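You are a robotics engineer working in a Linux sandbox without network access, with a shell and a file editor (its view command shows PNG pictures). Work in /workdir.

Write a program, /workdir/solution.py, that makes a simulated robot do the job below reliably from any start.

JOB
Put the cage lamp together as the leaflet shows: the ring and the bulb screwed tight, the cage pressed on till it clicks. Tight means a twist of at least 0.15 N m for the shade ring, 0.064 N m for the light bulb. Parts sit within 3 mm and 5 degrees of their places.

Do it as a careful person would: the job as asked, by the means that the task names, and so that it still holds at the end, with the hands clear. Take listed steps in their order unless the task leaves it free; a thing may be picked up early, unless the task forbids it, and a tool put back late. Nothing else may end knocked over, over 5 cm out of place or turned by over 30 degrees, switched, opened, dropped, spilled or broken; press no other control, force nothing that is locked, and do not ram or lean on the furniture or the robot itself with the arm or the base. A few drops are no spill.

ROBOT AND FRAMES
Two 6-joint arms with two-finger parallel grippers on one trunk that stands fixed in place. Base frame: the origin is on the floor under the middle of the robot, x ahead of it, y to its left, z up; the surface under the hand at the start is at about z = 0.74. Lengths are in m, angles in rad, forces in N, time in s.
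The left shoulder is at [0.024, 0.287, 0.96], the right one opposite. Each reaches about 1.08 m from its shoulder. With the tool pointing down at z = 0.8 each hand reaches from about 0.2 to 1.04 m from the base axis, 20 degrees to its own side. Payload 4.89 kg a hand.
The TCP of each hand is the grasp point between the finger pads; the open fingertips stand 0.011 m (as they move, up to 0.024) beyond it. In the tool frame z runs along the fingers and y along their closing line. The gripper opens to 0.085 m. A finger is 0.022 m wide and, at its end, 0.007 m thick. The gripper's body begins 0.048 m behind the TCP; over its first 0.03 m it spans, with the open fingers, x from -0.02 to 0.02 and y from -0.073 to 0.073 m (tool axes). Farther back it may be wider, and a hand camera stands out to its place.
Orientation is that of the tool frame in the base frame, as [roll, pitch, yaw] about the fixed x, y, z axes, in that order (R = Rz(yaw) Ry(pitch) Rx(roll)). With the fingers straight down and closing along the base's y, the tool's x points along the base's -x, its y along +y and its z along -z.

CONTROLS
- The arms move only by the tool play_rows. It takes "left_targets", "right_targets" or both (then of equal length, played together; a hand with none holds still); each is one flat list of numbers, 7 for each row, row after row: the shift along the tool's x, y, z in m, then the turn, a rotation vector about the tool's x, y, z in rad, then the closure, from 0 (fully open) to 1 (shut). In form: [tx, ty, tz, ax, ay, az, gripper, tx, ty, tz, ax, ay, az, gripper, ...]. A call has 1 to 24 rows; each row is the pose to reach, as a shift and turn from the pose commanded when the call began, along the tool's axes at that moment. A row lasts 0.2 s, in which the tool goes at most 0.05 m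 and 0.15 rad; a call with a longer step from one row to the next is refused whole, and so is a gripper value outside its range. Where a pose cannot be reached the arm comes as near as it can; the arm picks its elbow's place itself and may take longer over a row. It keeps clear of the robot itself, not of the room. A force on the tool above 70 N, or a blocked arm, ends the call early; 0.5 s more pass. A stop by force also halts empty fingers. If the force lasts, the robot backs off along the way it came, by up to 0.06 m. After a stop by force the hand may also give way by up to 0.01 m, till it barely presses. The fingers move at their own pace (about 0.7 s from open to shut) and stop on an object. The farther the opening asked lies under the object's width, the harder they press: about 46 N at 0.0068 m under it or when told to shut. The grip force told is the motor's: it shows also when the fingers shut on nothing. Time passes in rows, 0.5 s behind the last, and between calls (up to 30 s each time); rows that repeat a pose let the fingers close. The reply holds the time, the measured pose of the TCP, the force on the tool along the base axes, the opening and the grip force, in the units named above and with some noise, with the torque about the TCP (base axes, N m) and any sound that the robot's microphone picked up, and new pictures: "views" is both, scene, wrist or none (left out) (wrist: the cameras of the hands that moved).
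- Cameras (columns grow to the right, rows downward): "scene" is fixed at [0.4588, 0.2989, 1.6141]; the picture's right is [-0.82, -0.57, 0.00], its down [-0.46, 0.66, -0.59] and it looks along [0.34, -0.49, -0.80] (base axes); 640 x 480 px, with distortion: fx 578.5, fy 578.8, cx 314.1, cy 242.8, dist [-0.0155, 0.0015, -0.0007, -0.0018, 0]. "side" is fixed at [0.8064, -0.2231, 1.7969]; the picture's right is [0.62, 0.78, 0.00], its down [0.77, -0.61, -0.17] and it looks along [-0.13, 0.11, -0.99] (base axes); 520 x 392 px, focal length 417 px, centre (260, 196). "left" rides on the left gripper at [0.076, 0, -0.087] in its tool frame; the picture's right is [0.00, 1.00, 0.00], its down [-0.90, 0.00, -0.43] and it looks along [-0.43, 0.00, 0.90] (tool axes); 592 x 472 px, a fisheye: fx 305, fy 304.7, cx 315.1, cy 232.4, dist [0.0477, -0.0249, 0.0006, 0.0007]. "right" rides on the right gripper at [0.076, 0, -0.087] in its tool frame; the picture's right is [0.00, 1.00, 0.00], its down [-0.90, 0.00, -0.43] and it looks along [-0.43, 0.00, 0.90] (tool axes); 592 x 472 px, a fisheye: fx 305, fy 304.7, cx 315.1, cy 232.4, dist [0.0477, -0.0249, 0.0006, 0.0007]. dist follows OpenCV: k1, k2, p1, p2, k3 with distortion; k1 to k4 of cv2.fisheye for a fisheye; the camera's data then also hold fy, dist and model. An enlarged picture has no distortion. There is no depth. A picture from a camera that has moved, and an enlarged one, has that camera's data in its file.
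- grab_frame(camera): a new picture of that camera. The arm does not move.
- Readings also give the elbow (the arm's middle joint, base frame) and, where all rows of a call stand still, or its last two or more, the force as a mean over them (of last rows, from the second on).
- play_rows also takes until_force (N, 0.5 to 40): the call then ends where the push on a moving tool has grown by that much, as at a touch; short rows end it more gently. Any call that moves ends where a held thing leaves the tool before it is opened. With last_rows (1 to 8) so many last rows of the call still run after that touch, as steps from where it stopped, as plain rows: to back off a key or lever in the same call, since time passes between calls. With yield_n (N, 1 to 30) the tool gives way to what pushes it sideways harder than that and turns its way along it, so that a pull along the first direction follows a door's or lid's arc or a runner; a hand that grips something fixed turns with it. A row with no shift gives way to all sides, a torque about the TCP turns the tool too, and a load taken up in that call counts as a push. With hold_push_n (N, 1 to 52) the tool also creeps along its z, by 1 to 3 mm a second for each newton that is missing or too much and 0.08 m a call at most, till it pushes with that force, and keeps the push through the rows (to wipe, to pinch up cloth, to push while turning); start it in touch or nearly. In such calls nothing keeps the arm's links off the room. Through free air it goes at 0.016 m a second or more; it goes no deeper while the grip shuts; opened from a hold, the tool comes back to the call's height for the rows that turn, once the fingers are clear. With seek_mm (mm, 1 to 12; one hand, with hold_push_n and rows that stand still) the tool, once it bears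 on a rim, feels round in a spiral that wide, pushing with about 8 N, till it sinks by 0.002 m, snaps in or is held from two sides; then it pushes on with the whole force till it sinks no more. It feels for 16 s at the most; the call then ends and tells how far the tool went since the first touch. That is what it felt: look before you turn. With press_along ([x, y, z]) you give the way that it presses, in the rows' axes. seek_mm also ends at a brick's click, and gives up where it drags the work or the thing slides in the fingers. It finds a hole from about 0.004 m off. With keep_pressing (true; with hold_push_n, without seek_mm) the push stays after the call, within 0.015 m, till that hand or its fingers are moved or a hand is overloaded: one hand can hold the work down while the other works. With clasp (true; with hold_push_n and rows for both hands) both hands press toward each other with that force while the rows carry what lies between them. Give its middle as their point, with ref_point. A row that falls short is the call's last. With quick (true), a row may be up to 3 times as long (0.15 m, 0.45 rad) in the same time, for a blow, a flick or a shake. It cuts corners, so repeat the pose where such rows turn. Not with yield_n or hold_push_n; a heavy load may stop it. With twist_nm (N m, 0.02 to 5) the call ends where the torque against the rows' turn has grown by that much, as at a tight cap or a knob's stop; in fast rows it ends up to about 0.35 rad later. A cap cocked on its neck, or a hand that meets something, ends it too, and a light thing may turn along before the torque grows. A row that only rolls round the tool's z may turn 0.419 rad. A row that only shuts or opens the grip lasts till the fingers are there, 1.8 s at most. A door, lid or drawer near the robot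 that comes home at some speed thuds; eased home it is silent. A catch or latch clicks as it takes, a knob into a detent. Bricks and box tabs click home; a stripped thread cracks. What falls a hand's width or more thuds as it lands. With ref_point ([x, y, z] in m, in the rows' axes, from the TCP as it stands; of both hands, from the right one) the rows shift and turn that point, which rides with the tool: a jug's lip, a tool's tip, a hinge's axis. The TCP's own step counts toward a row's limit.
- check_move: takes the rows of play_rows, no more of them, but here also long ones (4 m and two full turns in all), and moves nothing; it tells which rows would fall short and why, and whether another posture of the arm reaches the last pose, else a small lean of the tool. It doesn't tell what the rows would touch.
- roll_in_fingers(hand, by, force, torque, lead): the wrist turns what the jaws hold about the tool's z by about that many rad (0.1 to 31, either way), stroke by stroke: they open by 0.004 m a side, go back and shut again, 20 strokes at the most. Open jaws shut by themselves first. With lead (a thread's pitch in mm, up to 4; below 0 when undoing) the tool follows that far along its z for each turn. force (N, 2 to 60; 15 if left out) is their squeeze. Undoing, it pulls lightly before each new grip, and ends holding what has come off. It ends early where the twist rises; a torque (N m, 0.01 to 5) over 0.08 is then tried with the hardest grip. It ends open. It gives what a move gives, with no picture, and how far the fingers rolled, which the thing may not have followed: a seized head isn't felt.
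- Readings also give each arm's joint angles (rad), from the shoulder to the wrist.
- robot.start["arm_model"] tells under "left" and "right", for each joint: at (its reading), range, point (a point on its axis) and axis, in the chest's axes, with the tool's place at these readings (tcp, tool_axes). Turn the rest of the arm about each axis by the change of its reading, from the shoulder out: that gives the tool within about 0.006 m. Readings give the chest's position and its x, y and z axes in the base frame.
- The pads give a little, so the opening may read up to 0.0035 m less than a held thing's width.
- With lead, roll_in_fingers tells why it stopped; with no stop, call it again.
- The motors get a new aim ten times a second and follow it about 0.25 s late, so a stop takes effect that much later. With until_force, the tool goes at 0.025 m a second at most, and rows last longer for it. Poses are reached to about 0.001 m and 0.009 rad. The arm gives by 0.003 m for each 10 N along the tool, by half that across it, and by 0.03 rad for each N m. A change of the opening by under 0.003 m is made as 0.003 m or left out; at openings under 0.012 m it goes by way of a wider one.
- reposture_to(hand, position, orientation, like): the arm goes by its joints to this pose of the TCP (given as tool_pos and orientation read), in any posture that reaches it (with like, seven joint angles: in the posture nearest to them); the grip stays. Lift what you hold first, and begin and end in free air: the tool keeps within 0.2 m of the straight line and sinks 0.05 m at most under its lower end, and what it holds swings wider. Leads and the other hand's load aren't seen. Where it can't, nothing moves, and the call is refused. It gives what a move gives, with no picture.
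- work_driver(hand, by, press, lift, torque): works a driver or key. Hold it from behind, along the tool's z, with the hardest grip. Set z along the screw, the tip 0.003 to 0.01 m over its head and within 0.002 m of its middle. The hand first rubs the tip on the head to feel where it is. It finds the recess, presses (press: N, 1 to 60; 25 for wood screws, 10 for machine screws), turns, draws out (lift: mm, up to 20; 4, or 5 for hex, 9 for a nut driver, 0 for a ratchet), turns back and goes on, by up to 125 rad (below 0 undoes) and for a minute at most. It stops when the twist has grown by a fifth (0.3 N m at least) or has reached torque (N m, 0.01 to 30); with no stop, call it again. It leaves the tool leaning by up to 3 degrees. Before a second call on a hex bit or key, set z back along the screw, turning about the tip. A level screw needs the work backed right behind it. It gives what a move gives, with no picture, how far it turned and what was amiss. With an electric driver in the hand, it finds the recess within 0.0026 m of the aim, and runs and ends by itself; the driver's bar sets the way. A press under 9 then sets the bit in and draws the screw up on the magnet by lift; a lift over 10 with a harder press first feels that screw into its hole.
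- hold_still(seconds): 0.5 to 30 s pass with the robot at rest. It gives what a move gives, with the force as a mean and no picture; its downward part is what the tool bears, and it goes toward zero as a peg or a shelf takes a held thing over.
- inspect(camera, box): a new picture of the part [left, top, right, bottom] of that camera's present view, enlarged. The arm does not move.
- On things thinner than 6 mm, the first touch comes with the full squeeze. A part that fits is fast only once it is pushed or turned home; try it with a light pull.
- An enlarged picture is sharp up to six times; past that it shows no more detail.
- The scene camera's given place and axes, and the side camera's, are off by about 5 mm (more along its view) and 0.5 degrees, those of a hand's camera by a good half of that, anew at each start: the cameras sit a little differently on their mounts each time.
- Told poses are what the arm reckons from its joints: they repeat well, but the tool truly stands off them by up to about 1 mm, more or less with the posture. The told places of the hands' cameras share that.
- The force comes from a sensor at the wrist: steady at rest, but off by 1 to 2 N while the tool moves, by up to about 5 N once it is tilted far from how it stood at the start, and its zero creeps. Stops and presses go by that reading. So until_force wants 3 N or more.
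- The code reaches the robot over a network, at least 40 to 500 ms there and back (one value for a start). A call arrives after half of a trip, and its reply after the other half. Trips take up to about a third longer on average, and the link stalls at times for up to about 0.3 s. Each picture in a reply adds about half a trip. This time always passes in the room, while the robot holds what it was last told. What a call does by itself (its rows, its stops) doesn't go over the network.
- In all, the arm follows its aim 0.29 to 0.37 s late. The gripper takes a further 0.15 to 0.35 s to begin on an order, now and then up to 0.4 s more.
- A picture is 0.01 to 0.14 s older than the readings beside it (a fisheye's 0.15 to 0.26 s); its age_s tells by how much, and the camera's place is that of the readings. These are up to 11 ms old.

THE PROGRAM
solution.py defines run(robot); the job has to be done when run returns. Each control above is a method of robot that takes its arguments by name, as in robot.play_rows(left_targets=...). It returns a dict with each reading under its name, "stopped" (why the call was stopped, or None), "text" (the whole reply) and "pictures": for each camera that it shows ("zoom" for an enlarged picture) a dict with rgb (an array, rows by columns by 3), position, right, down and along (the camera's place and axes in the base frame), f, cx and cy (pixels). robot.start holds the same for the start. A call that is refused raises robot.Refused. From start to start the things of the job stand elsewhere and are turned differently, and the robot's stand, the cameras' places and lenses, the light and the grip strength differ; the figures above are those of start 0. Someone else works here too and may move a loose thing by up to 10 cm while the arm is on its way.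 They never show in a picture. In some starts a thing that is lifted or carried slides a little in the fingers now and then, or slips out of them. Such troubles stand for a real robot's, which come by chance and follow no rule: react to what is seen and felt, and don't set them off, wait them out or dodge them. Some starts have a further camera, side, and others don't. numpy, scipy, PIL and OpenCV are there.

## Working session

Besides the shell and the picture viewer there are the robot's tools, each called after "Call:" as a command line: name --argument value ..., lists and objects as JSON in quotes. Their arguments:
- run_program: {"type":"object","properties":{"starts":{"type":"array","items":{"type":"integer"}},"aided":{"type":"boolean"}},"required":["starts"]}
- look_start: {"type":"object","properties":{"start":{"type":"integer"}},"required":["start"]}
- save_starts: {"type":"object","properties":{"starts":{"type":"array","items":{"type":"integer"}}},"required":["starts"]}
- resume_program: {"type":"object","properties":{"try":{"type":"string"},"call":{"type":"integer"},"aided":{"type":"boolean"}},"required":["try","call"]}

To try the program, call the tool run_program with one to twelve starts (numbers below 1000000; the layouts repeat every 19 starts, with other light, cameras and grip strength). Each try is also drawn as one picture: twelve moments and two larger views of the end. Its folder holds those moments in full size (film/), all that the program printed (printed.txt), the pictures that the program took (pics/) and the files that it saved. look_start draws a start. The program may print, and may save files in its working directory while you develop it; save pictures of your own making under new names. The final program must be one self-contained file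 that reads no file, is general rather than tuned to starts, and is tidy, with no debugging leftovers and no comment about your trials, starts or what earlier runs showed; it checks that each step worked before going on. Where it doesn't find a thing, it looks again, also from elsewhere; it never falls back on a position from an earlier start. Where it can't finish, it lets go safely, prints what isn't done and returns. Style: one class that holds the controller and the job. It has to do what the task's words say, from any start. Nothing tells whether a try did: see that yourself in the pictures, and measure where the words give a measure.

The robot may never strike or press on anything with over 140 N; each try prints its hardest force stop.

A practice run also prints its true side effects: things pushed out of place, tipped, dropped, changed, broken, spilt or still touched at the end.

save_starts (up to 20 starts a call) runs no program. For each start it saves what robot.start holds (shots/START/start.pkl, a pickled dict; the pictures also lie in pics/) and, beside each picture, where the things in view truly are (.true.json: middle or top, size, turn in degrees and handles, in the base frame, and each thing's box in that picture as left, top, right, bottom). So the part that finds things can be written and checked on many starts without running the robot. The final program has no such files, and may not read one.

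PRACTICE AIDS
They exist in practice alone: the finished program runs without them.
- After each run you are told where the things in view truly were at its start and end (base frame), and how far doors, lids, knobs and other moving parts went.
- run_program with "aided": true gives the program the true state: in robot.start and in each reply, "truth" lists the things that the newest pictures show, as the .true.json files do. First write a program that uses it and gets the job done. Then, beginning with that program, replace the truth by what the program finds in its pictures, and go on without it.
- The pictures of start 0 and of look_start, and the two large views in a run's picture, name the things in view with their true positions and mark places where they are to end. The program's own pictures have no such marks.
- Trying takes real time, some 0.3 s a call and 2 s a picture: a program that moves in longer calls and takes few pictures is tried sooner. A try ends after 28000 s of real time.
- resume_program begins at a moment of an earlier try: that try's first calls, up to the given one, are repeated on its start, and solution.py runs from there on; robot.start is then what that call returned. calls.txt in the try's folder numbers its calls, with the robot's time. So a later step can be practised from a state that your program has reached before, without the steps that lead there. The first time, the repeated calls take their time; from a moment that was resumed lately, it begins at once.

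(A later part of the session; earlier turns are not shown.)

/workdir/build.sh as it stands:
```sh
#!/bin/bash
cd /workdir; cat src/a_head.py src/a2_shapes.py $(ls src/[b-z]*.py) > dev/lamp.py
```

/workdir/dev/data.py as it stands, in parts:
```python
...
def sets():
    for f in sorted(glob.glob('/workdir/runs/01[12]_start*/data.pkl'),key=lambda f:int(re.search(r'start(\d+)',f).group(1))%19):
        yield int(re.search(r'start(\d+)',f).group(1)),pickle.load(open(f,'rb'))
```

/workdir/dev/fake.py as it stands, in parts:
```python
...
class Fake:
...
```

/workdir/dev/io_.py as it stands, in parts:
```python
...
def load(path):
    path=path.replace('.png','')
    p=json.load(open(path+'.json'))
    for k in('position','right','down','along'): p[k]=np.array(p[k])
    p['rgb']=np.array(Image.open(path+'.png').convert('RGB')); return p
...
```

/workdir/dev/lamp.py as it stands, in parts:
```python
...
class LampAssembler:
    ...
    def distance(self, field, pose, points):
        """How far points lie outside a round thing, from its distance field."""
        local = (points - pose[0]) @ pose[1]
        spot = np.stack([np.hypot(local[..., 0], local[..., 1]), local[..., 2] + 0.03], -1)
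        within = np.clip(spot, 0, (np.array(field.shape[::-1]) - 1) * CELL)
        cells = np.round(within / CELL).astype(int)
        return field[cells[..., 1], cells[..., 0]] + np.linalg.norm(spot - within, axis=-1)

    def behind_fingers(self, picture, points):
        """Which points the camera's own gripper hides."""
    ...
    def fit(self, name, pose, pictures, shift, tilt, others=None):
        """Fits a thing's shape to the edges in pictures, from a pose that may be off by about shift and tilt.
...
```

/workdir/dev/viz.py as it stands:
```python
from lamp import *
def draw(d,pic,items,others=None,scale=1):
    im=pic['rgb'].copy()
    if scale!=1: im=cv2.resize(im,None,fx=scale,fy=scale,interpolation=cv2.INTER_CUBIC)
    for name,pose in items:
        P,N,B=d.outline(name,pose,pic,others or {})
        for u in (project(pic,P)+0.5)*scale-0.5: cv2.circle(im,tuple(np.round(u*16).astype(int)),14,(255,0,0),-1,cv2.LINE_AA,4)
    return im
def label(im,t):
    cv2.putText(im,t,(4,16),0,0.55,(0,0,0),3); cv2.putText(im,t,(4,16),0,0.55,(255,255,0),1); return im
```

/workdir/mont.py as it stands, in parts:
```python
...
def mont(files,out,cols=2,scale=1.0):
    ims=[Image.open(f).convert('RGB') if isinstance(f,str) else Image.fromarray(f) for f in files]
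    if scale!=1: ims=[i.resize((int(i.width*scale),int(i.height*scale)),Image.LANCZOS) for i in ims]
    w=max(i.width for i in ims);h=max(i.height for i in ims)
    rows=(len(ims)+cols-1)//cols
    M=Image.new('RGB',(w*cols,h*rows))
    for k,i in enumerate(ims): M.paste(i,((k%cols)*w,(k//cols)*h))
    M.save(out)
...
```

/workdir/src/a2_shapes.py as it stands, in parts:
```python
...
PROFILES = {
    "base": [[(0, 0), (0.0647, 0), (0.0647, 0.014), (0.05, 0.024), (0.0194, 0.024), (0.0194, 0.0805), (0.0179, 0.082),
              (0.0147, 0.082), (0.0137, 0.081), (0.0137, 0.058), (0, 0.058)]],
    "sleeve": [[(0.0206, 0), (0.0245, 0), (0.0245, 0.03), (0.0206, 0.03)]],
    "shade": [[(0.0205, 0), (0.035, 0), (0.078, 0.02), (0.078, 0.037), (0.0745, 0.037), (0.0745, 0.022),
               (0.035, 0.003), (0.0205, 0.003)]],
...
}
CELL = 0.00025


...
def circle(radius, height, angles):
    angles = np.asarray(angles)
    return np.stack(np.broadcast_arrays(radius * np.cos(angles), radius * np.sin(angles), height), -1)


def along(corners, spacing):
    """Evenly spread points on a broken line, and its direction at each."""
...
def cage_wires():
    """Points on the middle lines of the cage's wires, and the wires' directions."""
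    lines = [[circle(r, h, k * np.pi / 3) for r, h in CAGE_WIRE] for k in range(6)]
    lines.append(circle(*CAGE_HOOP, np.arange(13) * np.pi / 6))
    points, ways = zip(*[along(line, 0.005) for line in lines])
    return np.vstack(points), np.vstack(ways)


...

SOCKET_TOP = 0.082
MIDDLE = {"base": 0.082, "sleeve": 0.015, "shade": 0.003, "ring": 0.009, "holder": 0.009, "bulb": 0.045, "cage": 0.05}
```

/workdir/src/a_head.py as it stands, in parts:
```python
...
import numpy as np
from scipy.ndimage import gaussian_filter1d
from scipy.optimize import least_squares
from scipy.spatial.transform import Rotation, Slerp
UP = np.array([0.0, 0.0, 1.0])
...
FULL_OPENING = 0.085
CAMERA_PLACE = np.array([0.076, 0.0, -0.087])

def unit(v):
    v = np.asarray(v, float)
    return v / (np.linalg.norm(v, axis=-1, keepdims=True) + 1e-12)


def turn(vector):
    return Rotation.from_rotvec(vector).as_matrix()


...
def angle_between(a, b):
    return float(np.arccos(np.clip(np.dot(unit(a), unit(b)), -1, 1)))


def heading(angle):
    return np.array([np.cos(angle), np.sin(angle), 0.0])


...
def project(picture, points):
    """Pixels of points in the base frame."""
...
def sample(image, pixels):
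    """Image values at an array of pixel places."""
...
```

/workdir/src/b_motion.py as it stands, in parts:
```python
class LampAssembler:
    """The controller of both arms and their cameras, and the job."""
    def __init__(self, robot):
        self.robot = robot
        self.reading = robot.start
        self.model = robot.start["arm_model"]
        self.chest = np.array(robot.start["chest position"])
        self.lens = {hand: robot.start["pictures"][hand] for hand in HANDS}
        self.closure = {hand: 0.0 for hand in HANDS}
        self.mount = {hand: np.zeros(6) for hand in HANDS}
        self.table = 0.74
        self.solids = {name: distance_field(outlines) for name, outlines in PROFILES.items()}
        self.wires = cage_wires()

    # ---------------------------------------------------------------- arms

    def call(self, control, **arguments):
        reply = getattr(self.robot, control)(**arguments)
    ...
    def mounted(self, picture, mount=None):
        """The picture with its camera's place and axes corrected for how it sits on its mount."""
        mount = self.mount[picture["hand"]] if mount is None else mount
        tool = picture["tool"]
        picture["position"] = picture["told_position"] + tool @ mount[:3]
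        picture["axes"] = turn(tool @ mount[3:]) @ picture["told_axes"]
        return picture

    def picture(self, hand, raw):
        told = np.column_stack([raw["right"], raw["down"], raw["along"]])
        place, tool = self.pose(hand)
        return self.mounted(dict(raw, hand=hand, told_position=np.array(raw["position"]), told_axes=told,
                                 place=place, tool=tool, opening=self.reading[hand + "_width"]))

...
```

View /workdir/v/a.png

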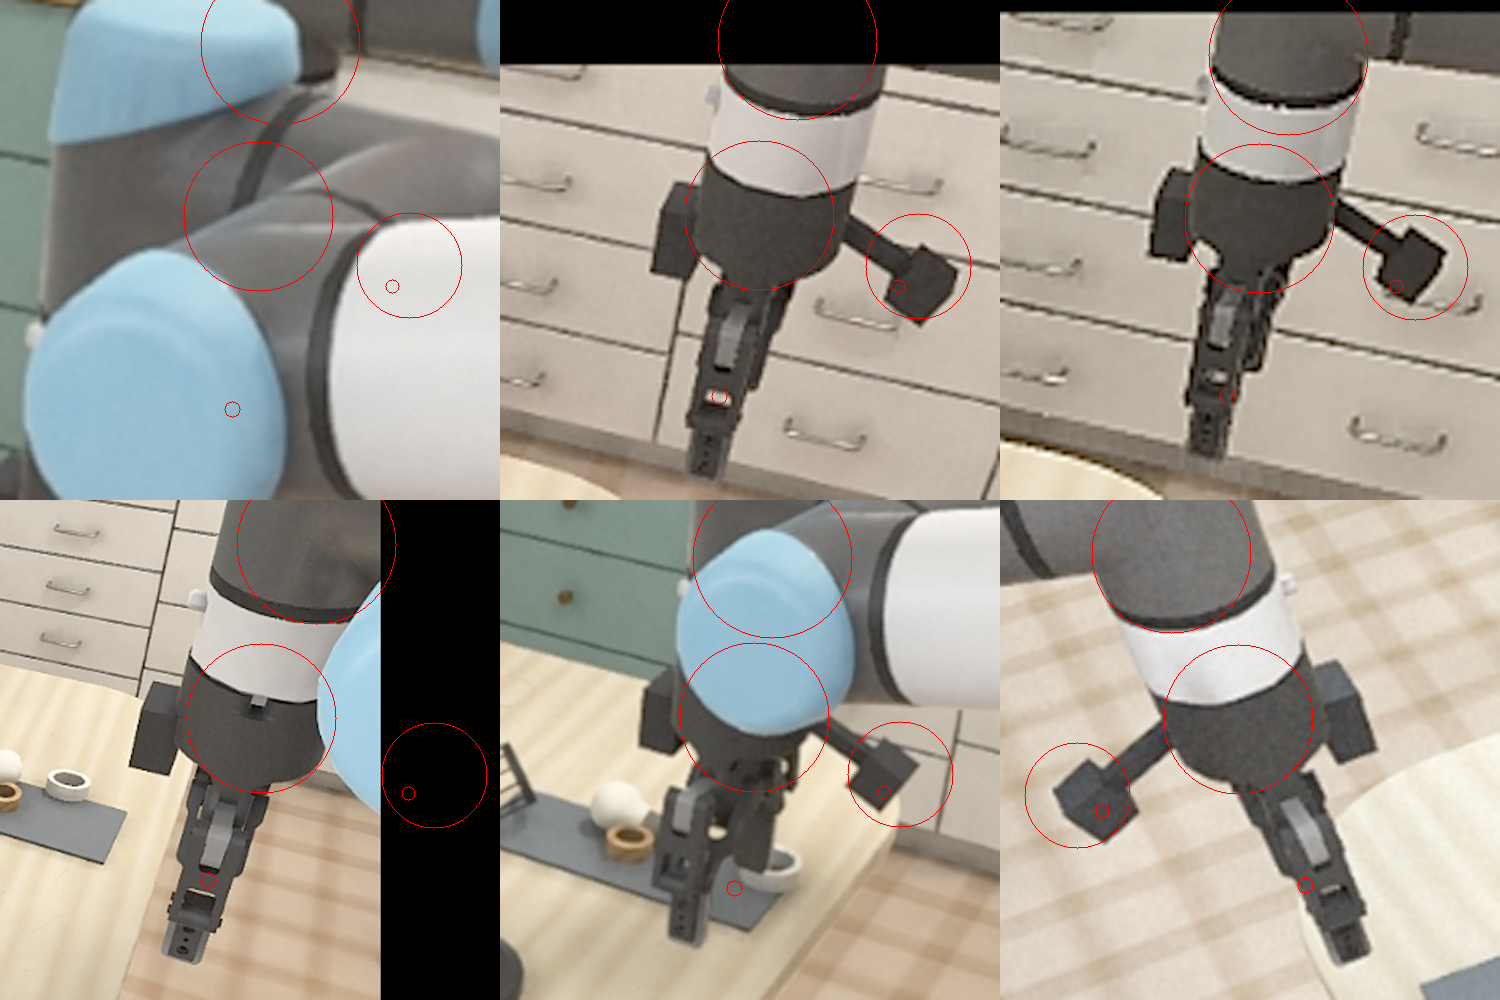

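```bash
cd /workdir && python - <<'E'
s=open('src/a2_shapes.py').read()
s=s[:s.index('SOCKET_TOP = 0.082')].rstrip()+'\n'
s=s.replace('CELL = 0.00025\n','''MIDDLE = {"base": 0.082, "sleeve": 0.03, "shade": 0.003, "ring": 0.018, "holder": 0.018, "bulb": 0.057, "cage": 0.05}
# How a thing shows from above: the height of a key point on its axis, and level circles round that point
# (colour, radius, rise, weight) where a colour is expected or, with a negative weight, is not.
MARKS = {
    "base": (0.02, [("black", 0.055, 0, 0.6), ("black", 0.075, -0.02, -0.6), ("white", 0.0165, 0.062, 0.4)]),
    "sleeve": (0.03, [("brass", 0.0225, 0, 1), ("brass", 0.012, 0, -0.5), ("brass", 0.031, 0, -0.5)]),
    "shade": (0.037, [("green", 0.069, 0, 0.6), ("green", 0.035, -0.033, 0.4), ("green", 0.087, 0, -0.6),
                      ("green", 0.013, -0.034, -0.3)]),
    "ring": (0.018, [("white", 0.0233, 0, 1), ("white", 0.009, 0, -0.7), ("white", 0.033, 0, -0.5)]),
    "holder": (0.018, [("wood", 0.0175, 0, 1), ("wood", 0.007, 0, -0.5), ("wood", 0.028, 0, -0.5)]),
    "bulb": (0.057, [("white", 0.006, 0, 0.5), ("white", 0.018, 0, 0.5), ("white", 0.03, 0, -0.7)]),
    "cage": (0.101, [("brass", 0.004, 0, 1), ("brass", 0.017, 0, -1)]),
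}
# The ways a thing comes to rest: its tilt, and how high its key point then lies over the table.
RESTS = {
    "base": [(0, 0.02)], "sleeve": [(0, 0.034)], "shade": [(0, 0.041)], "ring": [(0, 0.022)], "holder": [(0, 0.024)],
    "bulb": [(1.36, 0.026), (0, 0.063)],
    "cage": [(1.5, 0.04), (1.76, 0.027), (2.02, 0.015), (0, 0.105)],
}
SOCKET_TOP = 0.082
BOARD = 0.006
CELL = 0.00025
''')
open('src/a2_shapes.py','w').write(s)
s=open('src/a_head.py').read()
s=s.replace('from scipy.ndimage import gaussian_filter1d\n','from scipy.ndimage import gaussian_filter1d\n').replace('Slerp\n','Slerp\nfrom scipy.special import expit\n')
s=s.replace('CAMERA_PLACE =','GRID_STEP = 0.004\nGRID = np.stack(np.meshgrid(np.arange(0.55, 1.15, GRID_STEP), np.arange(-0.7, 0.7, GRID_STEP), 0.0, indexing="ij"), -1)[:, :, 0]\nCAMERA_PLACE =')
open('src/a_head.py','w').write(s)
s=open('src/b_motion.py').read()
s=s.replace('        self.wires = cage_wires()\n','        self.wires = cage_wires()\n        self.things = {}\n        self.leaflet = None\n        self.fitted = []\n')
open('src/b_motion.py','w').write(s)
E
cat > src/d_find.py <<'E'

    # ------------------------------------------------------ finding things

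    def in_view(self, picture, points):
        pixels = project(picture, points)
        inside = np.all((pixels > 2) & (pixels < np.array(picture["rgb"].shape[1::-1]) - 3), -1)
        ahead = unit(points - picture["position"]) @ picture["axes"][:, 2] > 0.55
        return inside & ahead & ~self.behind_fingers(picture, points)

    def colours(self, picture):
        """Maps of how well each pixel matches each colour, judged against the colour of the table top."""
        if "colours" not in picture:
            red, green, blue = np.log(picture["rgb"].astype(np.float32) + 6).transpose(2, 0, 1)
            tones = cv2.GaussianBlur(np.dstack([(red + green + blue) / 3, red - blue, green - (red + blue) / 2]), (0, 0), 0.6)
            spots = GRID[28:100:2, ::2].reshape(-1, 3) + UP * self.table
            spots = spots[self.in_view(picture, spots) & (np.abs(spots[:, 1] - picture["position"][1]) < 0.25)]
            seen = sample(tones, project(picture, spots))
            light, warm, green = (tones - np.median(seen[seen[:, 0] > np.median(seen[:, 0])], 0)).transpose(2, 0, 1)
            hue = warm + 4 * green
            hollow = cv2.morphologyEx(light, cv2.MORPH_BLACKHAT, np.ones((11, 11), np.uint8))
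            picture["colours"] = {
                "white": expit((-hue - 0.11) / 0.025) * expit((light + 0.4) / 0.07),
                "brass": expit((warm - 0.28) / 0.05) * expit((green - 0.055) / 0.015),
                "wood": expit((warm - 0.22) / 0.04) * expit((light + 1.0) / 0.1),
                "green": expit((green - 0.12) / 0.03) * expit((-warm - 0.12) / 0.05),
                "black": expit((-light - 1.05) / 0.1),
                "wire": cv2.dilate(np.clip(hollow / 0.5, 0, 1) * expit((-light - 0.6) / 0.1), np.ones((3, 3), np.uint8)),
                "bare": expit((hue + 0.16) / 0.02) * expit((light + 0.6) / 0.05) * expit((0.25 - warm) / 0.03)
                * expit((green + 0.024) / 0.003),
            }
        return picture["colours"]

    def share(self, picture, colour, points):
        """The share of points, along their last axis but one, that show a colour."""
        return sample(self.colours(picture)[colour], project(picture, points)).mean(-1)

    def body_marks(self, name):
        """Marks along a thing's body, which tell the way it points: (colour, points in its own frame, weight)."""
        def pairs(*spots):
            return np.array([(0, side * y, h) for y, h in spots for side in (-1, 1)])
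        if name == "bulb":
            return [("white", pairs((0.007, 0.03), (0.003, 0.034), (0.011, 0.04)), 0.6),
                    ("white", pairs((0.022, 0.028), (0.021, 0.015), (0.008, 0.089)), -0.3),
                    ("bare", pairs((0.005, 0.008), (0.005, 0.018)), -0.3)]
        if name == "cage":
            return [("wire", circle(0.0305, 0.0045, np.arange(24) * np.pi / 12), 0.6), ("wire", self.wires[0], 0.8),
                    ("wire", pairs((0.042, 0.01), (0.042, 0.03), (0.04, 0.06), (0.03, 0.095)), -0.4)]
        return []

    def guesses(self, name, picture, rests=None):
        """Likely poses of a thing in a wide view, each with its worth, the best first."""
        key, circles = MARKS[name]
        others = {other: pose for other, pose in self.things.items() if other == "base" or other in self.fitted}
        found = []
        for tilt, height in rests or RESTS[name]:
            spots = GRID.reshape(-1, 3) + UP * (self.table + height)
            spots = spots[self.in_view(picture, spots)]
            spots = spots[self.leaflet_distance(spots) > 0]
            worth = np.zeros(len(spots))
            for colour, radius, rise, weight in circles:
                worth += weight * self.share(picture, colour, spots[:, None] + circle(radius, rise, np.arange(12) * np.pi / 6))
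                spots, worth = spots[worth > 0.15], worth[worth > 0.15]
            if name not in others and len(spots):
                rays = spots[:, None] + unit(picture["position"] - spots)[:, None] * np.arange(0, 0.15, 0.005)[:, None]
                for other, pose in others.items():
                    worth[self.distance(self.solids[other], pose, rays).min(1) < 0] -= 0.5
            for k in np.argsort(-worth)[:8]:
                yaws = np.arange(0, 2 * np.pi, 0.07) if tilt else np.zeros(1)
                turns = Rotation.from_euler("zyz", np.c_[0 * yaws, 0 * yaws + tilt, yaws]).as_matrix() @ turn(UP * np.pi / 2 * 0)
                feet = spots[k] - turns[:, :, 2] * key
                total = np.full(len(yaws), worth[k])
                for colour, points, weight in self.body_marks(name):
                    points = points @ turn(UP * np.pi / 6).T if name == "cage" and len(points) > 30 else points
                    total += weight * self.share(picture, colour, feet[:, None] + points @ turns.transpose(0, 2, 1))
                found.append((float(total.max()), (feet[total.argmax()], turns[total.argmax()])))
        return sorted(found, key=lambda guess: -guess[0])

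    def leaflet_distance(self, points):
        """How far points lie outside the leaflet, which stands as a tent."""
        if self.leaflet is None:
            return np.ones(points.shape[:-1])
        foot, rotation, half = self.leaflet
        back, side, rise = np.moveaxis((points - foot) @ rotation, -1, 0)
        beyond = np.stack([0.94 * (np.abs(back - 0.1) - 0.1) + 0.34 * rise, np.abs(side) - half, rise - 0.27])
        return np.linalg.norm(np.maximum(beyond, 0), axis=0) + np.minimum(beyond.max(0), 0)

    def map_table(self, pictures):
        """Finds the bare parts of the table and the leaflet's foot in wide views."""
        spots = GRID + UP * self.table
        nearest = np.argmin([np.linalg.norm(spots - p["position"], axis=2) + ~self.in_view(p, spots) for p in pictures], 0)
        bare, white = (np.choose(nearest, [self.share(p, colour, spots[:, :, None]) * self.in_view(p, spots) for p in pictures]) > 0.5
                       for colour in ("bare", "white"))
        self.bare = cv2.medianBlur(bare.astype(np.uint8), 5) > 0
        self.viewpoints = np.array([p["position"] for p in pictures])[nearest]
        paper = cv2.morphologyEx((white & (GRID[..., 0] > 0.9)).astype(np.uint8), cv2.MORPH_CLOSE, np.ones((3, 3), np.uint8))
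        _, labels, stats, _ = cv2.connectedComponentsWithStats(paper)
        large = np.isin(labels, 1 + np.flatnonzero(stats[1:, cv2.CC_STAT_AREA] > 200))
        front = spots[large.argmax(0), np.arange(large.shape[1])][large.any(0)]
        if len(front) > 25:
            lines = [(heading(yaw) @ spot, yaw) for yaw in np.arange(-0.5, 0.5, 0.01) for spot in front[::4]]
            offset, yaw = max(lines, key=lambda line: np.sum(np.abs(front @ heading(line[1]) - line[0]) < GRID_STEP))
            ends = front[np.abs(front @ heading(yaw) - offset) < 2 * GRID_STEP][[0, -1]]
            self.leaflet = (ends.mean(0) - 0.004 * heading(yaw), turn(UP * yaw), np.linalg.norm(ends[1] - ends[0]) / 2 + 0.005)
E
./build.sh; cat > /tmp/j.py <<'E'
import sys,time,pickle; sys.path[:0]=['/workdir/dev','/workdir']
from rimmap import *; from data import sets; from mont import mont; from fake import Fake
np.set_printoptions(precision=2,suppress=True,linewidth=200)
PO=pickle.load(open('dev/poses.pkl','rb')); ims=[]
N={'base':('lamp base',0.041),'sleeve':('brass sleeve',0.015),'shade':('enamel shade',0.018),'ring':('shade ring',0.009),'bulb':('light bulb',0.04),'cage':('wire cage',0.0545),'holder':(None,0)}
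for n,D in sets():
    d=LampAssembler(Fake(0)); ps=[p for t,p,T in D[:2]]; T=D[-1][2]; T={**T,**D[1][2]}
    for p in ps: d.mounted(p,np.zeros(6))
    t0=time.time(); d.map_table(ps); lf=T.get('lamp leaflet'); line='%2d'%n
    if lf: y=np.radians(lf['yaw']+90); foot=np.array(lf['centre'])-heading(y)*0.0965; line+=' leaf %s %.2f %.3f'%((d.leaflet[0]-foot)[:2]*1000,np.arctan2(d.leaflet[1][1,0],d.leaflet[1][0,0])-y,d.leaflet[2])
    for name,(tn,h) in N.items():
        G=sorted([g for p in ps for g in d.guesses(name,p)],key=lambda g:-g[0])
        if not G: line+=' | %s none'%name; continue
        w,f=G[0]; d.things[name]=f; c=f[0]+f[1][:,2]*h
        far=[g[0] for g in G if np.linalg.norm(g[1][0]+g[1][1][:,2]*MARKS[name][0]-f[0]-f[1][:,2]*MARKS[name][0])>0.07]
        line+=' | %s %.2f/%.2f'%(name,w,max(far+[0]))
        if tn: line+=' e%d'%(1000*np.linalg.norm(c-T[tn]['centre']))
        if name in('bulb','cage'): line+=' a%d'%np.degrees(angle_between(f[1][:,2],PO[n,name][1][:,2]))
    print(line,'%.1fs'%(time.time()-t0),flush=True)
    ims.append(np.dstack([d.bare*255,(d.leaflet_distance(GRID+UP*0.74)<0)*255,d.bare*255]).astype(np.uint8)[::-1,::-1])
mont(ims,'v/a.png',4,1.2)
E
python /tmp/j.py
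```

```text
 0 leaf [ 2.37 -5.07] -0.02 0.209 | base 0.95/0.56 e0 | sleeve 0.93/0.00 e2 | shade 0.97/0.00 e3 | ring 0.98/0.28 e2 | bulb 1.46/1.13 e6 a3 | cage 2.16/1.42 e2 a1 | holder 0.97/0.29 0.8s
 1 leaf [4.37 2.89] -0.01 0.213 | base 0.87/0.00 e5 | sleeve 0.85/0.16 e2 | shade 0.97/0.20 e2 | ring 1.00/0.45 e5 | bulb 1.56/1.01 e33 a77 | cage 2.16/1.28 e5 a2 | holder 0.21/0.20 0.9s
 2 leaf [ 0.45 -2.13] -0.03 0.213 | base 0.84/0.00 e2 | sleeve 0.97/0.00 e2 | shade 0.97/0.21 e5 | ring 1.00/0.43 e5 | bulb 1.49/1.20 e2 a2 | cage 2.36/1.22 e6 a2 | holder 0.94/0.00 1.0s
 3 leaf [-3.51  0.28] 0.03 0.213 | base 0.87/0.00 e10 | sleeve 0.94/0.16 e4 | shade 0.99/0.19 e5 | ring 1.00/0.00 e2 | bulb 1.42/0.00 e42 a77 | cage 2.16/1.14 e2 a20 | holder 0.30/0.21 0.9s
 4 leaf [2.49 2.64] -0.01 0.209 | base 0.88/0.00 e3 | sleeve 0.85/0.16 e2 | shade 0.98/0.18 e6 | ring 1.00/0.43 e2 | bulb 1.48/1.28 e24 a119 | cage 2.33/1.20 e6 a2 | holder 0.97/0.00 0.8s
 5 leaf [-0.5  -1.04] 0.01 0.211 | base 0.85/0.00 e2 | sleeve 0.89/0.00 e2 | shade 0.98/0.23 e6 | ring 0.99/0.34 e3 | bulb 1.38/1.37 e212 a155 | cage 2.05/1.41 e8 a2 | holder 0.91/0.00 0.9s
 6 leaf [ 1.44 -2.71] -0.01 0.211 | base 0.87/0.52 e3 | sleeve 0.95/0.00 e2 | shade 0.97/0.00 e4 | ring 0.99/0.28 e1 | bulb 1.46/1.27 e7 a13 | cage 2.05/1.86 e4 a3 | holder 0.97/0.00 0.8s
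 7 leaf [ 8.1  32.96] -0.01 0.184 | base 0.85/0.00 e1 | sleeve 0.94/0.17 e2 | shade 0.97/0.00 e3 | ring 0.99/0.00 e4 | bulb 1.45/1.24 e8 a8 | cage 2.24/1.18 e2 a2 | holder 0.98/0.00 1.0s
 8 leaf [-1.84 -2.97] -0.02 0.212 | base 0.82/0.00 e3 | sleeve 0.99/0.17 e4 | shade 0.97/0.00 e7 | ring 0.98/0.52 e4 | bulb 1.58/1.21 e34 a77 | cage 2.34/1.23 e8 a2 | holder 0.33/0.22 0.8s
 9 leaf [ 1.44 -5.79] 0.01 0.211 | base 0.84/0.00 e8 | sleeve 0.97/0.16 e6 | shade 0.98/0.22 e9 | ring 0.99/0.00 e2 | bulb 1.41/1.35 e3 a8 | cage 2.28/1.11 e2 a4 | holder 0.93/0.00 0.9s
29 leaf [2.38 0.31] -0.04 0.212 | base 0.86/0.00 e1 | sleeve 0.97/0.16 e4 | shade 0.97/0.21 e6 | ring 1.00/0.47 e2 | bulb 1.48/1.25 e3 a18 | cage 2.36/1.24 e1 a4 | holder 0.98/0.00 0.8s
30 leaf [ 8.49 -3.24] -0.04 0.213 | base 0.87/0.00 e1 | sleeve 0.87/0.16 e5 | shade 0.97/0.00 e9 | ring 1.00/0.44 e3 | bulb 1.54/1.14 e28 a77 | cage 2.21/1.64 e2 a2 | holder 0.31/0.24 0.8s
31 leaf [ 1.37 18.19] -0.01 0.197 | base 0.86/0.00 e1 | sleeve 0.99/0.16 e2 | shade 0.98/0.20 e2 | ring 0.99/0.00 e3 | bulb 1.39/1.20 e8 a11 | cage 2.06/1.95 e5 a0 | holder 0.96/0.00 0.9s
32 leaf [0.5  3.04] -0.01 0.217 | base 0.87/0.00 e4 | sleeve 0.99/0.20 e3 | shade 0.98/0.00 e9 | ring 0.99/0.00 e3 | bulb 1.50/1.26 e4 a8 | cage 1.84/1.47 e3 a4 | holder 0.98/0.00 0.8s
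33 leaf [ 0.49 49.64] -0.01 0.165 | base 0.90/0.00 e2 | sleeve 0.93/0.00 e3 | shade 0.96/0.16 e4 | ring 1.00/0.00 e6 | bulb 1.31/1.20 e3 a9 | cage 1.93/1.09 e9 a5 | holder 0.90/0.00 0.9s
34 leaf [-0.51  2.68] -0.02 0.215 | base 0.87/0.00 e1 | sleeve 0.94/0.26 e4 | shade 0.98/0.20 e3 | ring 0.99/0.48 e4 | bulb 1.45/1.27 e5 a1 | cage 2.16/1.42 e1 a2 | holder 0.96/0.00 0.8s
35 leaf [  7.15 -39.91] -0.01 0.178 | base 0.95/0.47 e1 | sleeve 0.99/0.00 e4 | shade 0.97/0.00 e2 | ring 0.99/0.23 e5 | bulb 1.47/1.15 e3 a4 | cage 1.24/1.24 e619 a117 | holder 0.95/0.00 0.8s
36 leaf [0.49 0.64] -0.01 0.211 | base 0.90/0.00 e3 | sleeve 0.86/0.17 e4 | shade 0.98/0.20 e6 | ring 1.00/0.41 e3 | bulb 1.45/1.32 e29 a136 | cage 2.12/1.17 e10 a15 | holder 0.96/0.00 0.9s
37 leaf [ 3.49 -1.56] -0.01 0.213 | base 0.87/0.00 e3 | sleeve 0.84/0.16 e4 | shade 0.97/0.20 e4 | ring 0.99/0.47 e4 | bulb 1.45/0.91 e27 a136 | cage 2.17/1.15 e2 a3 | holder 0.98/0.00 0.9s
```

View /workdir/v/a.png

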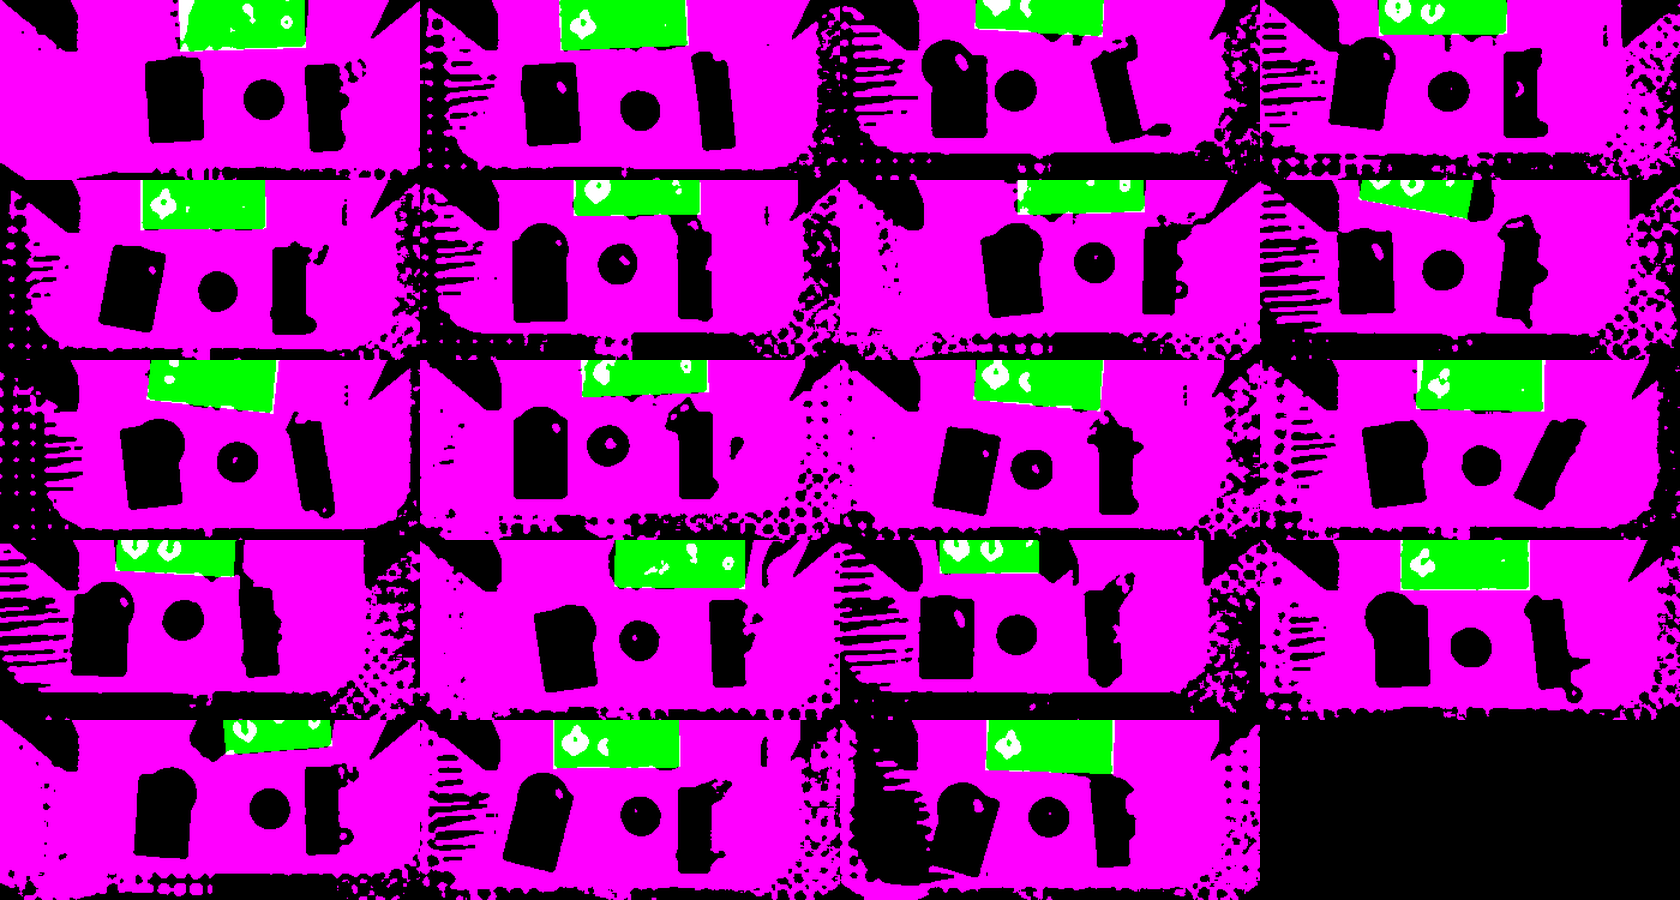

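```bash
cd /workdir && cat > /tmp/k.py <<'E'
import sys,time,pickle; sys.path[:0]=['/workdir/dev','/workdir']
from rimmap import *; from data import sets; from mont import mont; from fake import Fake
PO=pickle.load(open('dev/poses.pkl','rb')); ims=[]
for n,D in sets():
    if n not in(4,5,36,37,35): continue
    d=LampAssembler(Fake(0)); ps=[p for t,p,T in D[:2]]
    for p in ps: d.mounted(p,np.zeros(6))
    d.map_table(ps); name='cage' if n==35 else 'bulb'
    G=sorted([(g[0],g[1],k) for k,p in enumerate(ps) for g in d.guesses(name,p)],key=lambda g:-g[0]); p=ps[G[0][2]]
    print(n,[(round(g[0],2),g[2],int(np.degrees(angle_between(g[1][1][:,2],PO[n,name][1][:,2])))) for g in G[:12]])
    ims+=[draw(d,p,[(name,G[0][1])]),(np.dstack([d.colours(p)[k] for k in('white','bare','wire')])*255).astype(np.uint8)]
mont(ims,'v/a.png',4,0.8)
E
python /tmp/k.py
```

```text
4 [(1.48, 1, 119), (1.44, 1, 1), (1.44, 1, 145), (1.43, 1, 7), (1.42, 1, 82), (1.42, 1, 26), (1.42, 1, 8), (1.42, 1, 7), (1.3, 1, 76), (1.28, 0, 81), (1.28, 0, 96), (1.26, 0, 69)]
5 [(1.38, 1, 155), (1.37, 1, 4), (1.37, 1, 124), (1.36, 1, 2), (1.35, 1, 12), (1.34, 1, 147), (1.33, 0, 103), (1.3, 1, 4), (1.29, 0, 20), (1.29, 0, 16), (1.24, 0, 24), (1.2, 0, 16)]
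35 [(1.24, 0, 117), (1.24, 0, 91), (1.2, 0, 98), (1.19, 0, 117), (1.17, 0, 98), (1.16, 0, 98), (1.16, 0, 105), (1.15, 0, 109), (1.14, 0, 81), (1.13, 0, 65), (1.12, 0, 84), (1.12, 0, 88)]
36 [(1.45, 1, 136), (1.44, 1, 145), (1.37, 1, 8), (1.37, 1, 96), (1.37, 1, 12), (1.34, 1, 10), (1.32, 0, 147), (1.31, 1, 8), (1.31, 0, 63), (1.3, 0, 81), (1.29, 1, 124), (1.27, 0, 147)]
37 [(1.45, 1, 136), (1.42, 1, 18), (1.4, 1, 148), (1.38, 1, 139), (1.36, 1, 11), (1.35, 1, 11), (1.34, 0, 26), (1.33, 0, 22), (1.33, 0, 108), (1.32, 1, 0), (1.3, 0, 34), (1.29, 0, 104)]
```

View /workdir/v/a.png

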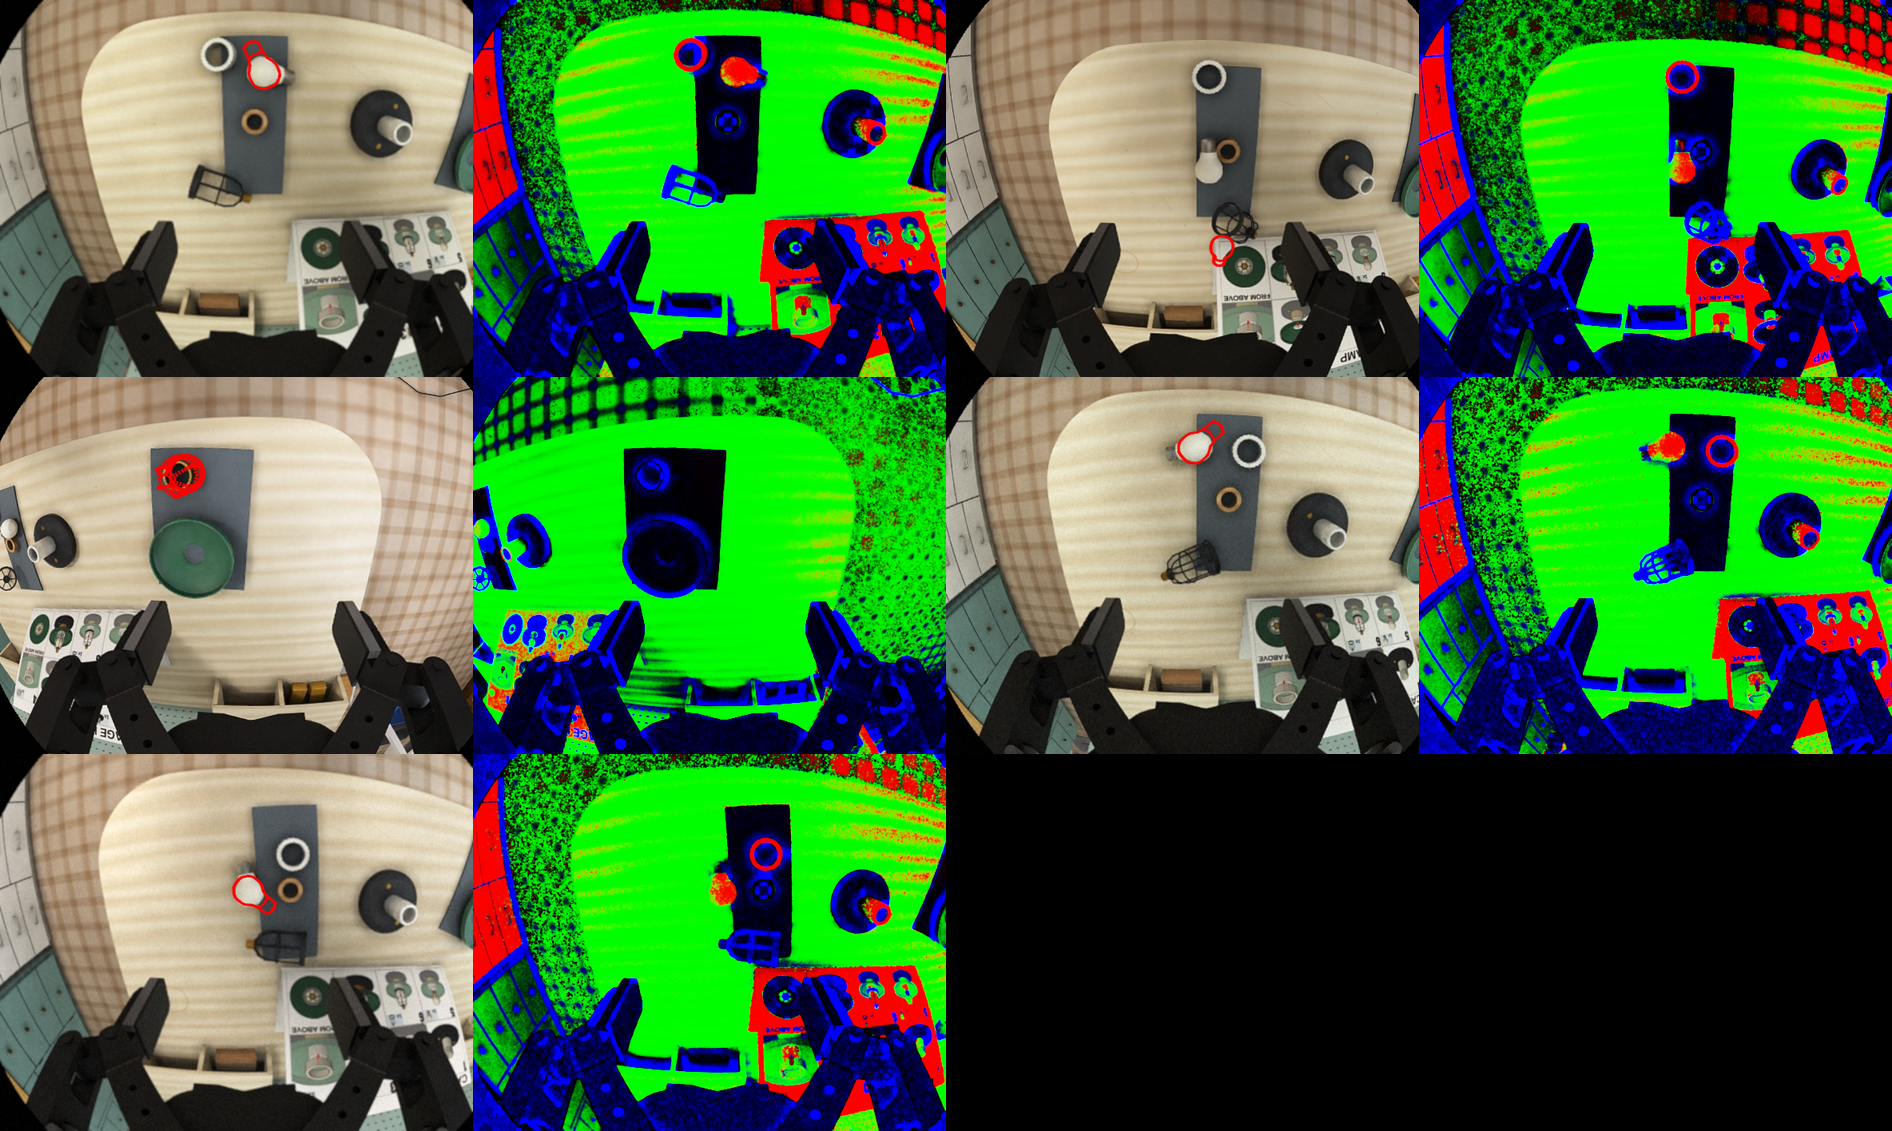

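```bash
cd /workdir && python - <<'E'
s=open('src/d_find.py').read()
a=s.index('    def body_marks('); b=s.index('    def leaflet_distance(')
s=s[:a]+'''    def body_marks(self, name):
        """Marks that tell the way a thing points: (colour, points in its own frame, weight)."""
        if name == "cage":
            return [("wire", circle(0.0305, 0.0045, np.arange(24) * np.pi / 12), 0.5), ("wire", self.wires[0], 0.7),
                    ("wire", circle(0.042, np.array([[0.01], [0.04], [0.07]]), [0, np.pi]).reshape(-1, 3), -0.4)]
        if name == "bulb":
            spots, ways = along(PROFILES[name][0][1:], 0.004)
            inside, outside = (spots + gap * ways[:, ::-1] * [1, -1] for gap in (-0.0025, 0.0035))
            inside = circle(inside[:, :1], inside[:, 1:], [0, np.pi]).reshape(-1, 3)
            outside = circle(outside[:, :1], outside[:, 1:], [0, np.pi]).reshape(-1, 3)
            return [("white", inside[inside[:, 2] > 0.027], 1.2), ("white", outside, -1.2),
                    ("bare", inside[inside[:, 2] < 0.022], -0.1)]
        return []

    def guesses(self, name, picture, rests):
        """Likely poses of a thing in a wide view, each with its worth."""
        key, circles = MARKS[name]
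        found = []
        for tilt, height in rests:
            spots = GRID.reshape(-1, 3) + UP * (self.table + height)
            spots = spots[self.in_view(picture, spots)]
            spots = spots[self.leaflet_distance(spots) > 0]
            worth = np.zeros(len(spots))
            for colour, radius, rise, weight in circles:
                worth += weight * self.share(picture, colour, spots[:, None] + circle(radius, rise, np.arange(12) * np.pi / 6))
                spots, worth = spots[worth > 0.15], worth[worth > 0.15]
            rays = unit(spots - picture["position"])
            if name != "cage":
                worth[self.leaflet_distance(spots - rays * height / rays[:, 2:]) < 0] -= 0.5
            sights = spots[:, None] + rays[:, None] * np.arange(-0.1, 0.01, 0.005)[:, None]
            for other in self.things.keys() & {"base", "sleeve"} - {name, *self.fitted[1:]}:
                worth[self.distance(self.solids[other], self.things[other], sights).min(1) < 0.002] -= 0.5 * (name not in self.fitted)
            yaws = np.arange(0, 2 * np.pi, 0.07) if tilt else np.zeros(1)
            turns = turn(UP * yaws[:, None]) @ turn([0, tilt, 0]) @ turn(UP * np.pi / 2)
            for k in np.argsort(-worth)[:20]:
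                feet = spots[k] - turns[:, :, 2] * key
                total = np.full(len(yaws), worth[k])
                for colour, points, weight in self.body_marks(name):
                    total += weight * self.share(picture, colour, feet[:, None] + points @ turns.transpose(0, 2, 1))
                found.append((float(total.max()), (feet[total.argmax()], turns[total.argmax()])))
        return found

    def recognise(self, name, wide_views, close_views=(), rests=None):
        """The pose of a thing in these pictures, or None."""
        found = [(worth, pose, view) for view in wide_views for worth, pose in self.guesses(name, view, rests or RESTS[name])]
        found = sorted((guess for guess in found if guess[0] > LEAST_WORTH[name]), key=lambda guess: -guess[0])
        tried, fits = [], []
        for _, pose, view in found:
            same = [p for p in tried if np.linalg.norm(p[0] - pose[0]) < 0.025 and p[1][:, 2] @ pose[1][:, 2] > 0.95]
            if same or (len(tried) >= 4 and (pose[1][2, 2] < 0.99 or len(tried) > 4)):
                continue
            tried.append(pose)
            tilt = 0.12 if name in ("ring", "bulb", "cage") else 0.02
            for roll in (0, -0.35, 0.35) if name == "cage" else (0,):
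                start = (pose[0], pose[1] @ turn(UP * roll))
                fits.append(self.fit(name, start, list(close_views) or [view], 0.004, tilt, self.around(name)))
        pose, score = max(fits, key=lambda fit: fit[1], default=(None, 0.0))
        self.debug = (found[0][0] if found else 0, score, len(tried))
        return pose if score > LEAST_SCORE[name] else None

    def around(self, name):
        """The known things that may hide a thing."""
        return {other: pose for other, pose in self.things.items() if other != name}

'''+s[b:]
s=s.replace('''            self.leaflet = (ends.mean(0) - 0.004 * heading(yaw), turn(UP * yaw), np.linalg.norm(ends[1] - ends[0]) / 2 + 0.005)''','''            seen = np.linalg.norm(ends[1] - ends[0]) / 2
            self.leaflet = (ends.mean(0) - 0.004 * heading(yaw), turn(UP * yaw), max(seen, LEAFLET_WIDTH - seen) + 0.004)''')
open('src/d_find.py','w').write(s)
s=open('src/a2_shapes.py').read()
s=s.replace('SOCKET_TOP = 0.082\n','''LEAST_WORTH = {"base": 0.45, "sleeve": 0.45, "shade": 0.5, "ring": 0.5, "holder": 0.5, "bulb": 1.0, "cage": 1.2}
LEAST_SCORE = {"base": 0.0, "sleeve": 0.0, "shade": 0.0, "ring": 0.0, "holder": 0.0, "bulb": 0.0, "cage": 0.0}
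LEAFLET_WIDTH = 0.42
SOCKET_TOP = 0.082
''')
open('src/a2_shapes.py','w').write(s)
s=open('/tmp/j.py').read()
a=s.index('        G=sorted'); b=s.index("        if tn:")
s=s[:a]+'''        f=d.recognise(name,ps)
        if f is None: line+=' | %s none'%name; continue
        d.things[name]=f; c=f[0]+f[1][:,2]*h; line+=' | %s %.2f/%.2f/%d'%(name[:2],*d.debug)
'''+s[b:]
s=s.replace("    if lf:","    if 0:")
open('/tmp/j.py','w').write(s)
E
./build.sh; python /tmp/j.py
```

```text
 0 | ba 0.95/0.77/2 e3 | sl 0.93/0.66/1 e3 | sh 0.97/0.57/1 e4 | ri 0.98/0.71/1 e2 | bu 1.87/0.68/4 e5 a0 | ca 2.00/0.54/4 e2 a0 | ho 0.97/0.67/1 4.3s
 1 | ba 0.87/0.72/1 e4 | sl 0.85/0.71/1 e3 | sh 0.97/0.58/1 e2 | ri 1.00/0.75/1 e5 | bu 1.89/0.80/5 e6 a3 | ca 1.99/0.50/4 e4 a1 | holder none 4.2s
 2 | ba 0.84/0.78/2 e3 | sl 0.97/0.63/1 e1 | sh 0.97/0.53/1 e1 | ri 1.00/0.86/1 e4 | bu 1.85/0.66/5 e4 a3 | ca 2.17/0.57/4 e5 a0 | ho 0.94/0.71/1 4.5s
 3 | ba 0.87/0.77/2 e7 | sl 0.94/0.68/1 e4 | sh 0.99/0.55/1 e6 | ri 1.00/0.86/1 e1 | bu 1.73/0.92/5 e2 a6 | ca 1.98/0.45/3 e3 a0 | holder none 3.9s
 4 | ba 0.88/0.72/1 e4 | sl 0.85/0.69/1 e0 | sh 0.98/0.66/1 e2 | ri 1.00/0.65/1 e4 | bu 1.90/0.75/5 e3 a4 | ca 2.14/0.50/4 e4 a0 | ho 0.97/0.71/1 4.5s
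 5 | ba 0.85/0.75/1 e2 | sl 0.89/0.67/1 e3 | sh 0.98/0.61/1 e3 | ri 0.99/0.84/1 e2 | bu 1.62/0.75/5 e3 a1 | ca 1.84/0.69/5 e7 a0 | ho 0.91/0.77/1 5.5s
 6 | ba 0.87/0.74/1 e1 | sl 0.95/0.69/1 e3 | sh 0.97/0.57/1 e3 | ri 0.99/0.75/1 e1 | bu 1.80/0.69/4 e6 a2 | ca 1.92/0.53/4 e1 a0 | ho 0.97/0.60/1 4.4s
 7 | ba 0.85/0.76/1 e2 | sl 0.94/0.59/1 e0 | sh 0.97/0.54/1 e1 | ri 0.99/0.76/1 e2 | bu 1.85/0.77/5 e3 a4 | ca 2.07/0.54/4 e2 a0 | ho 0.98/0.69/1 4.9s
 8 | ba 0.82/0.82/1 e4 | sl 0.99/0.59/1 e3 | sh 0.97/0.58/1 e3 | ri 0.98/0.63/2 e7 | bu 2.01/0.96/5 e6 a0 | ca 2.15/0.59/5 e6 a1 | holder none 4.9s
 9 | ba 0.84/0.77/1 e6 | sl 0.97/0.68/1 e6 | sh 0.98/0.60/1 e7 | ri 0.99/0.86/1 e2 | bu 1.74/0.63/5 e15 a10 | ca 2.09/0.52/4 e3 a0 | ho 0.93/0.69/1 4.7s
29 | ba 0.86/0.79/2 e3 | sl 0.97/0.69/1 e3 | sh 0.97/0.70/1 e3 | ri 1.00/0.84/1 e1 | bu 1.68/0.72/5 e2 a9 | ca 2.16/0.61/4 e2 a0 | ho 0.98/0.72/1 4.6s
30 | ba 0.87/0.73/1 e2 | sl 0.87/0.68/1 e4 | sh 0.97/0.64/1 e4 | ri 1.00/0.82/1 e2 | bu 1.89/0.84/5 e3 a3 | ca 2.03/0.51/3 e2 a0 | holder none 3.6s
31 | ba 0.86/0.67/1 e2 | sl 0.99/0.45/1 e3 | sh 0.98/0.51/1 e2 | ri 0.99/0.71/1 e4 | bu 1.63/0.53/5 e51 a82 | ca 1.94/0.51/4 e4 a0 | ho 0.96/0.66/1 4.5s
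32 | ba 0.87/0.72/2 e3 | sl 0.99/0.69/1 e4 | sh 0.98/0.63/1 e5 | ri 0.99/0.79/1 e2 | bu 1.84/0.79/5 e2 a1 | ca 1.68/0.42/4 e3 a0 | ho 0.98/0.63/1 4.1s
33 | ba 0.90/0.78/2 e2 | sl 0.93/0.42/1 e4 | sh 0.96/0.57/1 e2 | ri 1.00/0.75/1 e5 | bu 1.48/0.48/5 e7 a32 | ca 1.76/0.40/3 e9 a2 | ho 0.90/0.69/1 4.0s
34 | ba 0.87/0.80/1 e1 | sl 0.94/0.75/1 e3 | sh 0.98/0.54/1 e3 | ri 0.99/0.83/1 e3 | bu 1.87/0.85/5 e1 a2 | ca 1.99/0.48/4 e1 a0 | ho 0.96/0.73/1 4.7s
35 | ba 0.95/0.76/1 e3 | sl 0.99/0.70/1 e1 | sh 0.97/0.57/1 e2 | ri 0.99/0.73/1 e3 | bu 1.85/0.75/5 e3 a0 | ca 1.33/0.29/2 e175 a6 | ho 0.95/0.76/1 3.1s
36 | ba 0.90/0.72/1 e3 | sl 0.86/0.68/1 e2 | sh 0.98/0.56/1 e2 | ri 1.00/0.84/1 e3 | bu 1.63/0.80/5 e5 a1 | ca 1.96/0.46/2 e4 a0 | ho 0.96/0.72/1 3.1s
37 | ba 0.87/0.76/1 e2 | sl 0.84/0.41/1 e5 | sh 0.97/0.55/1 e2 | ri 0.99/0.75/1 e2 | bu 1.67/0.63/5 e4 a10 | ca 2.00/0.53/3 e2 a1 | ho 0.98/0.63/1 3.8s
```

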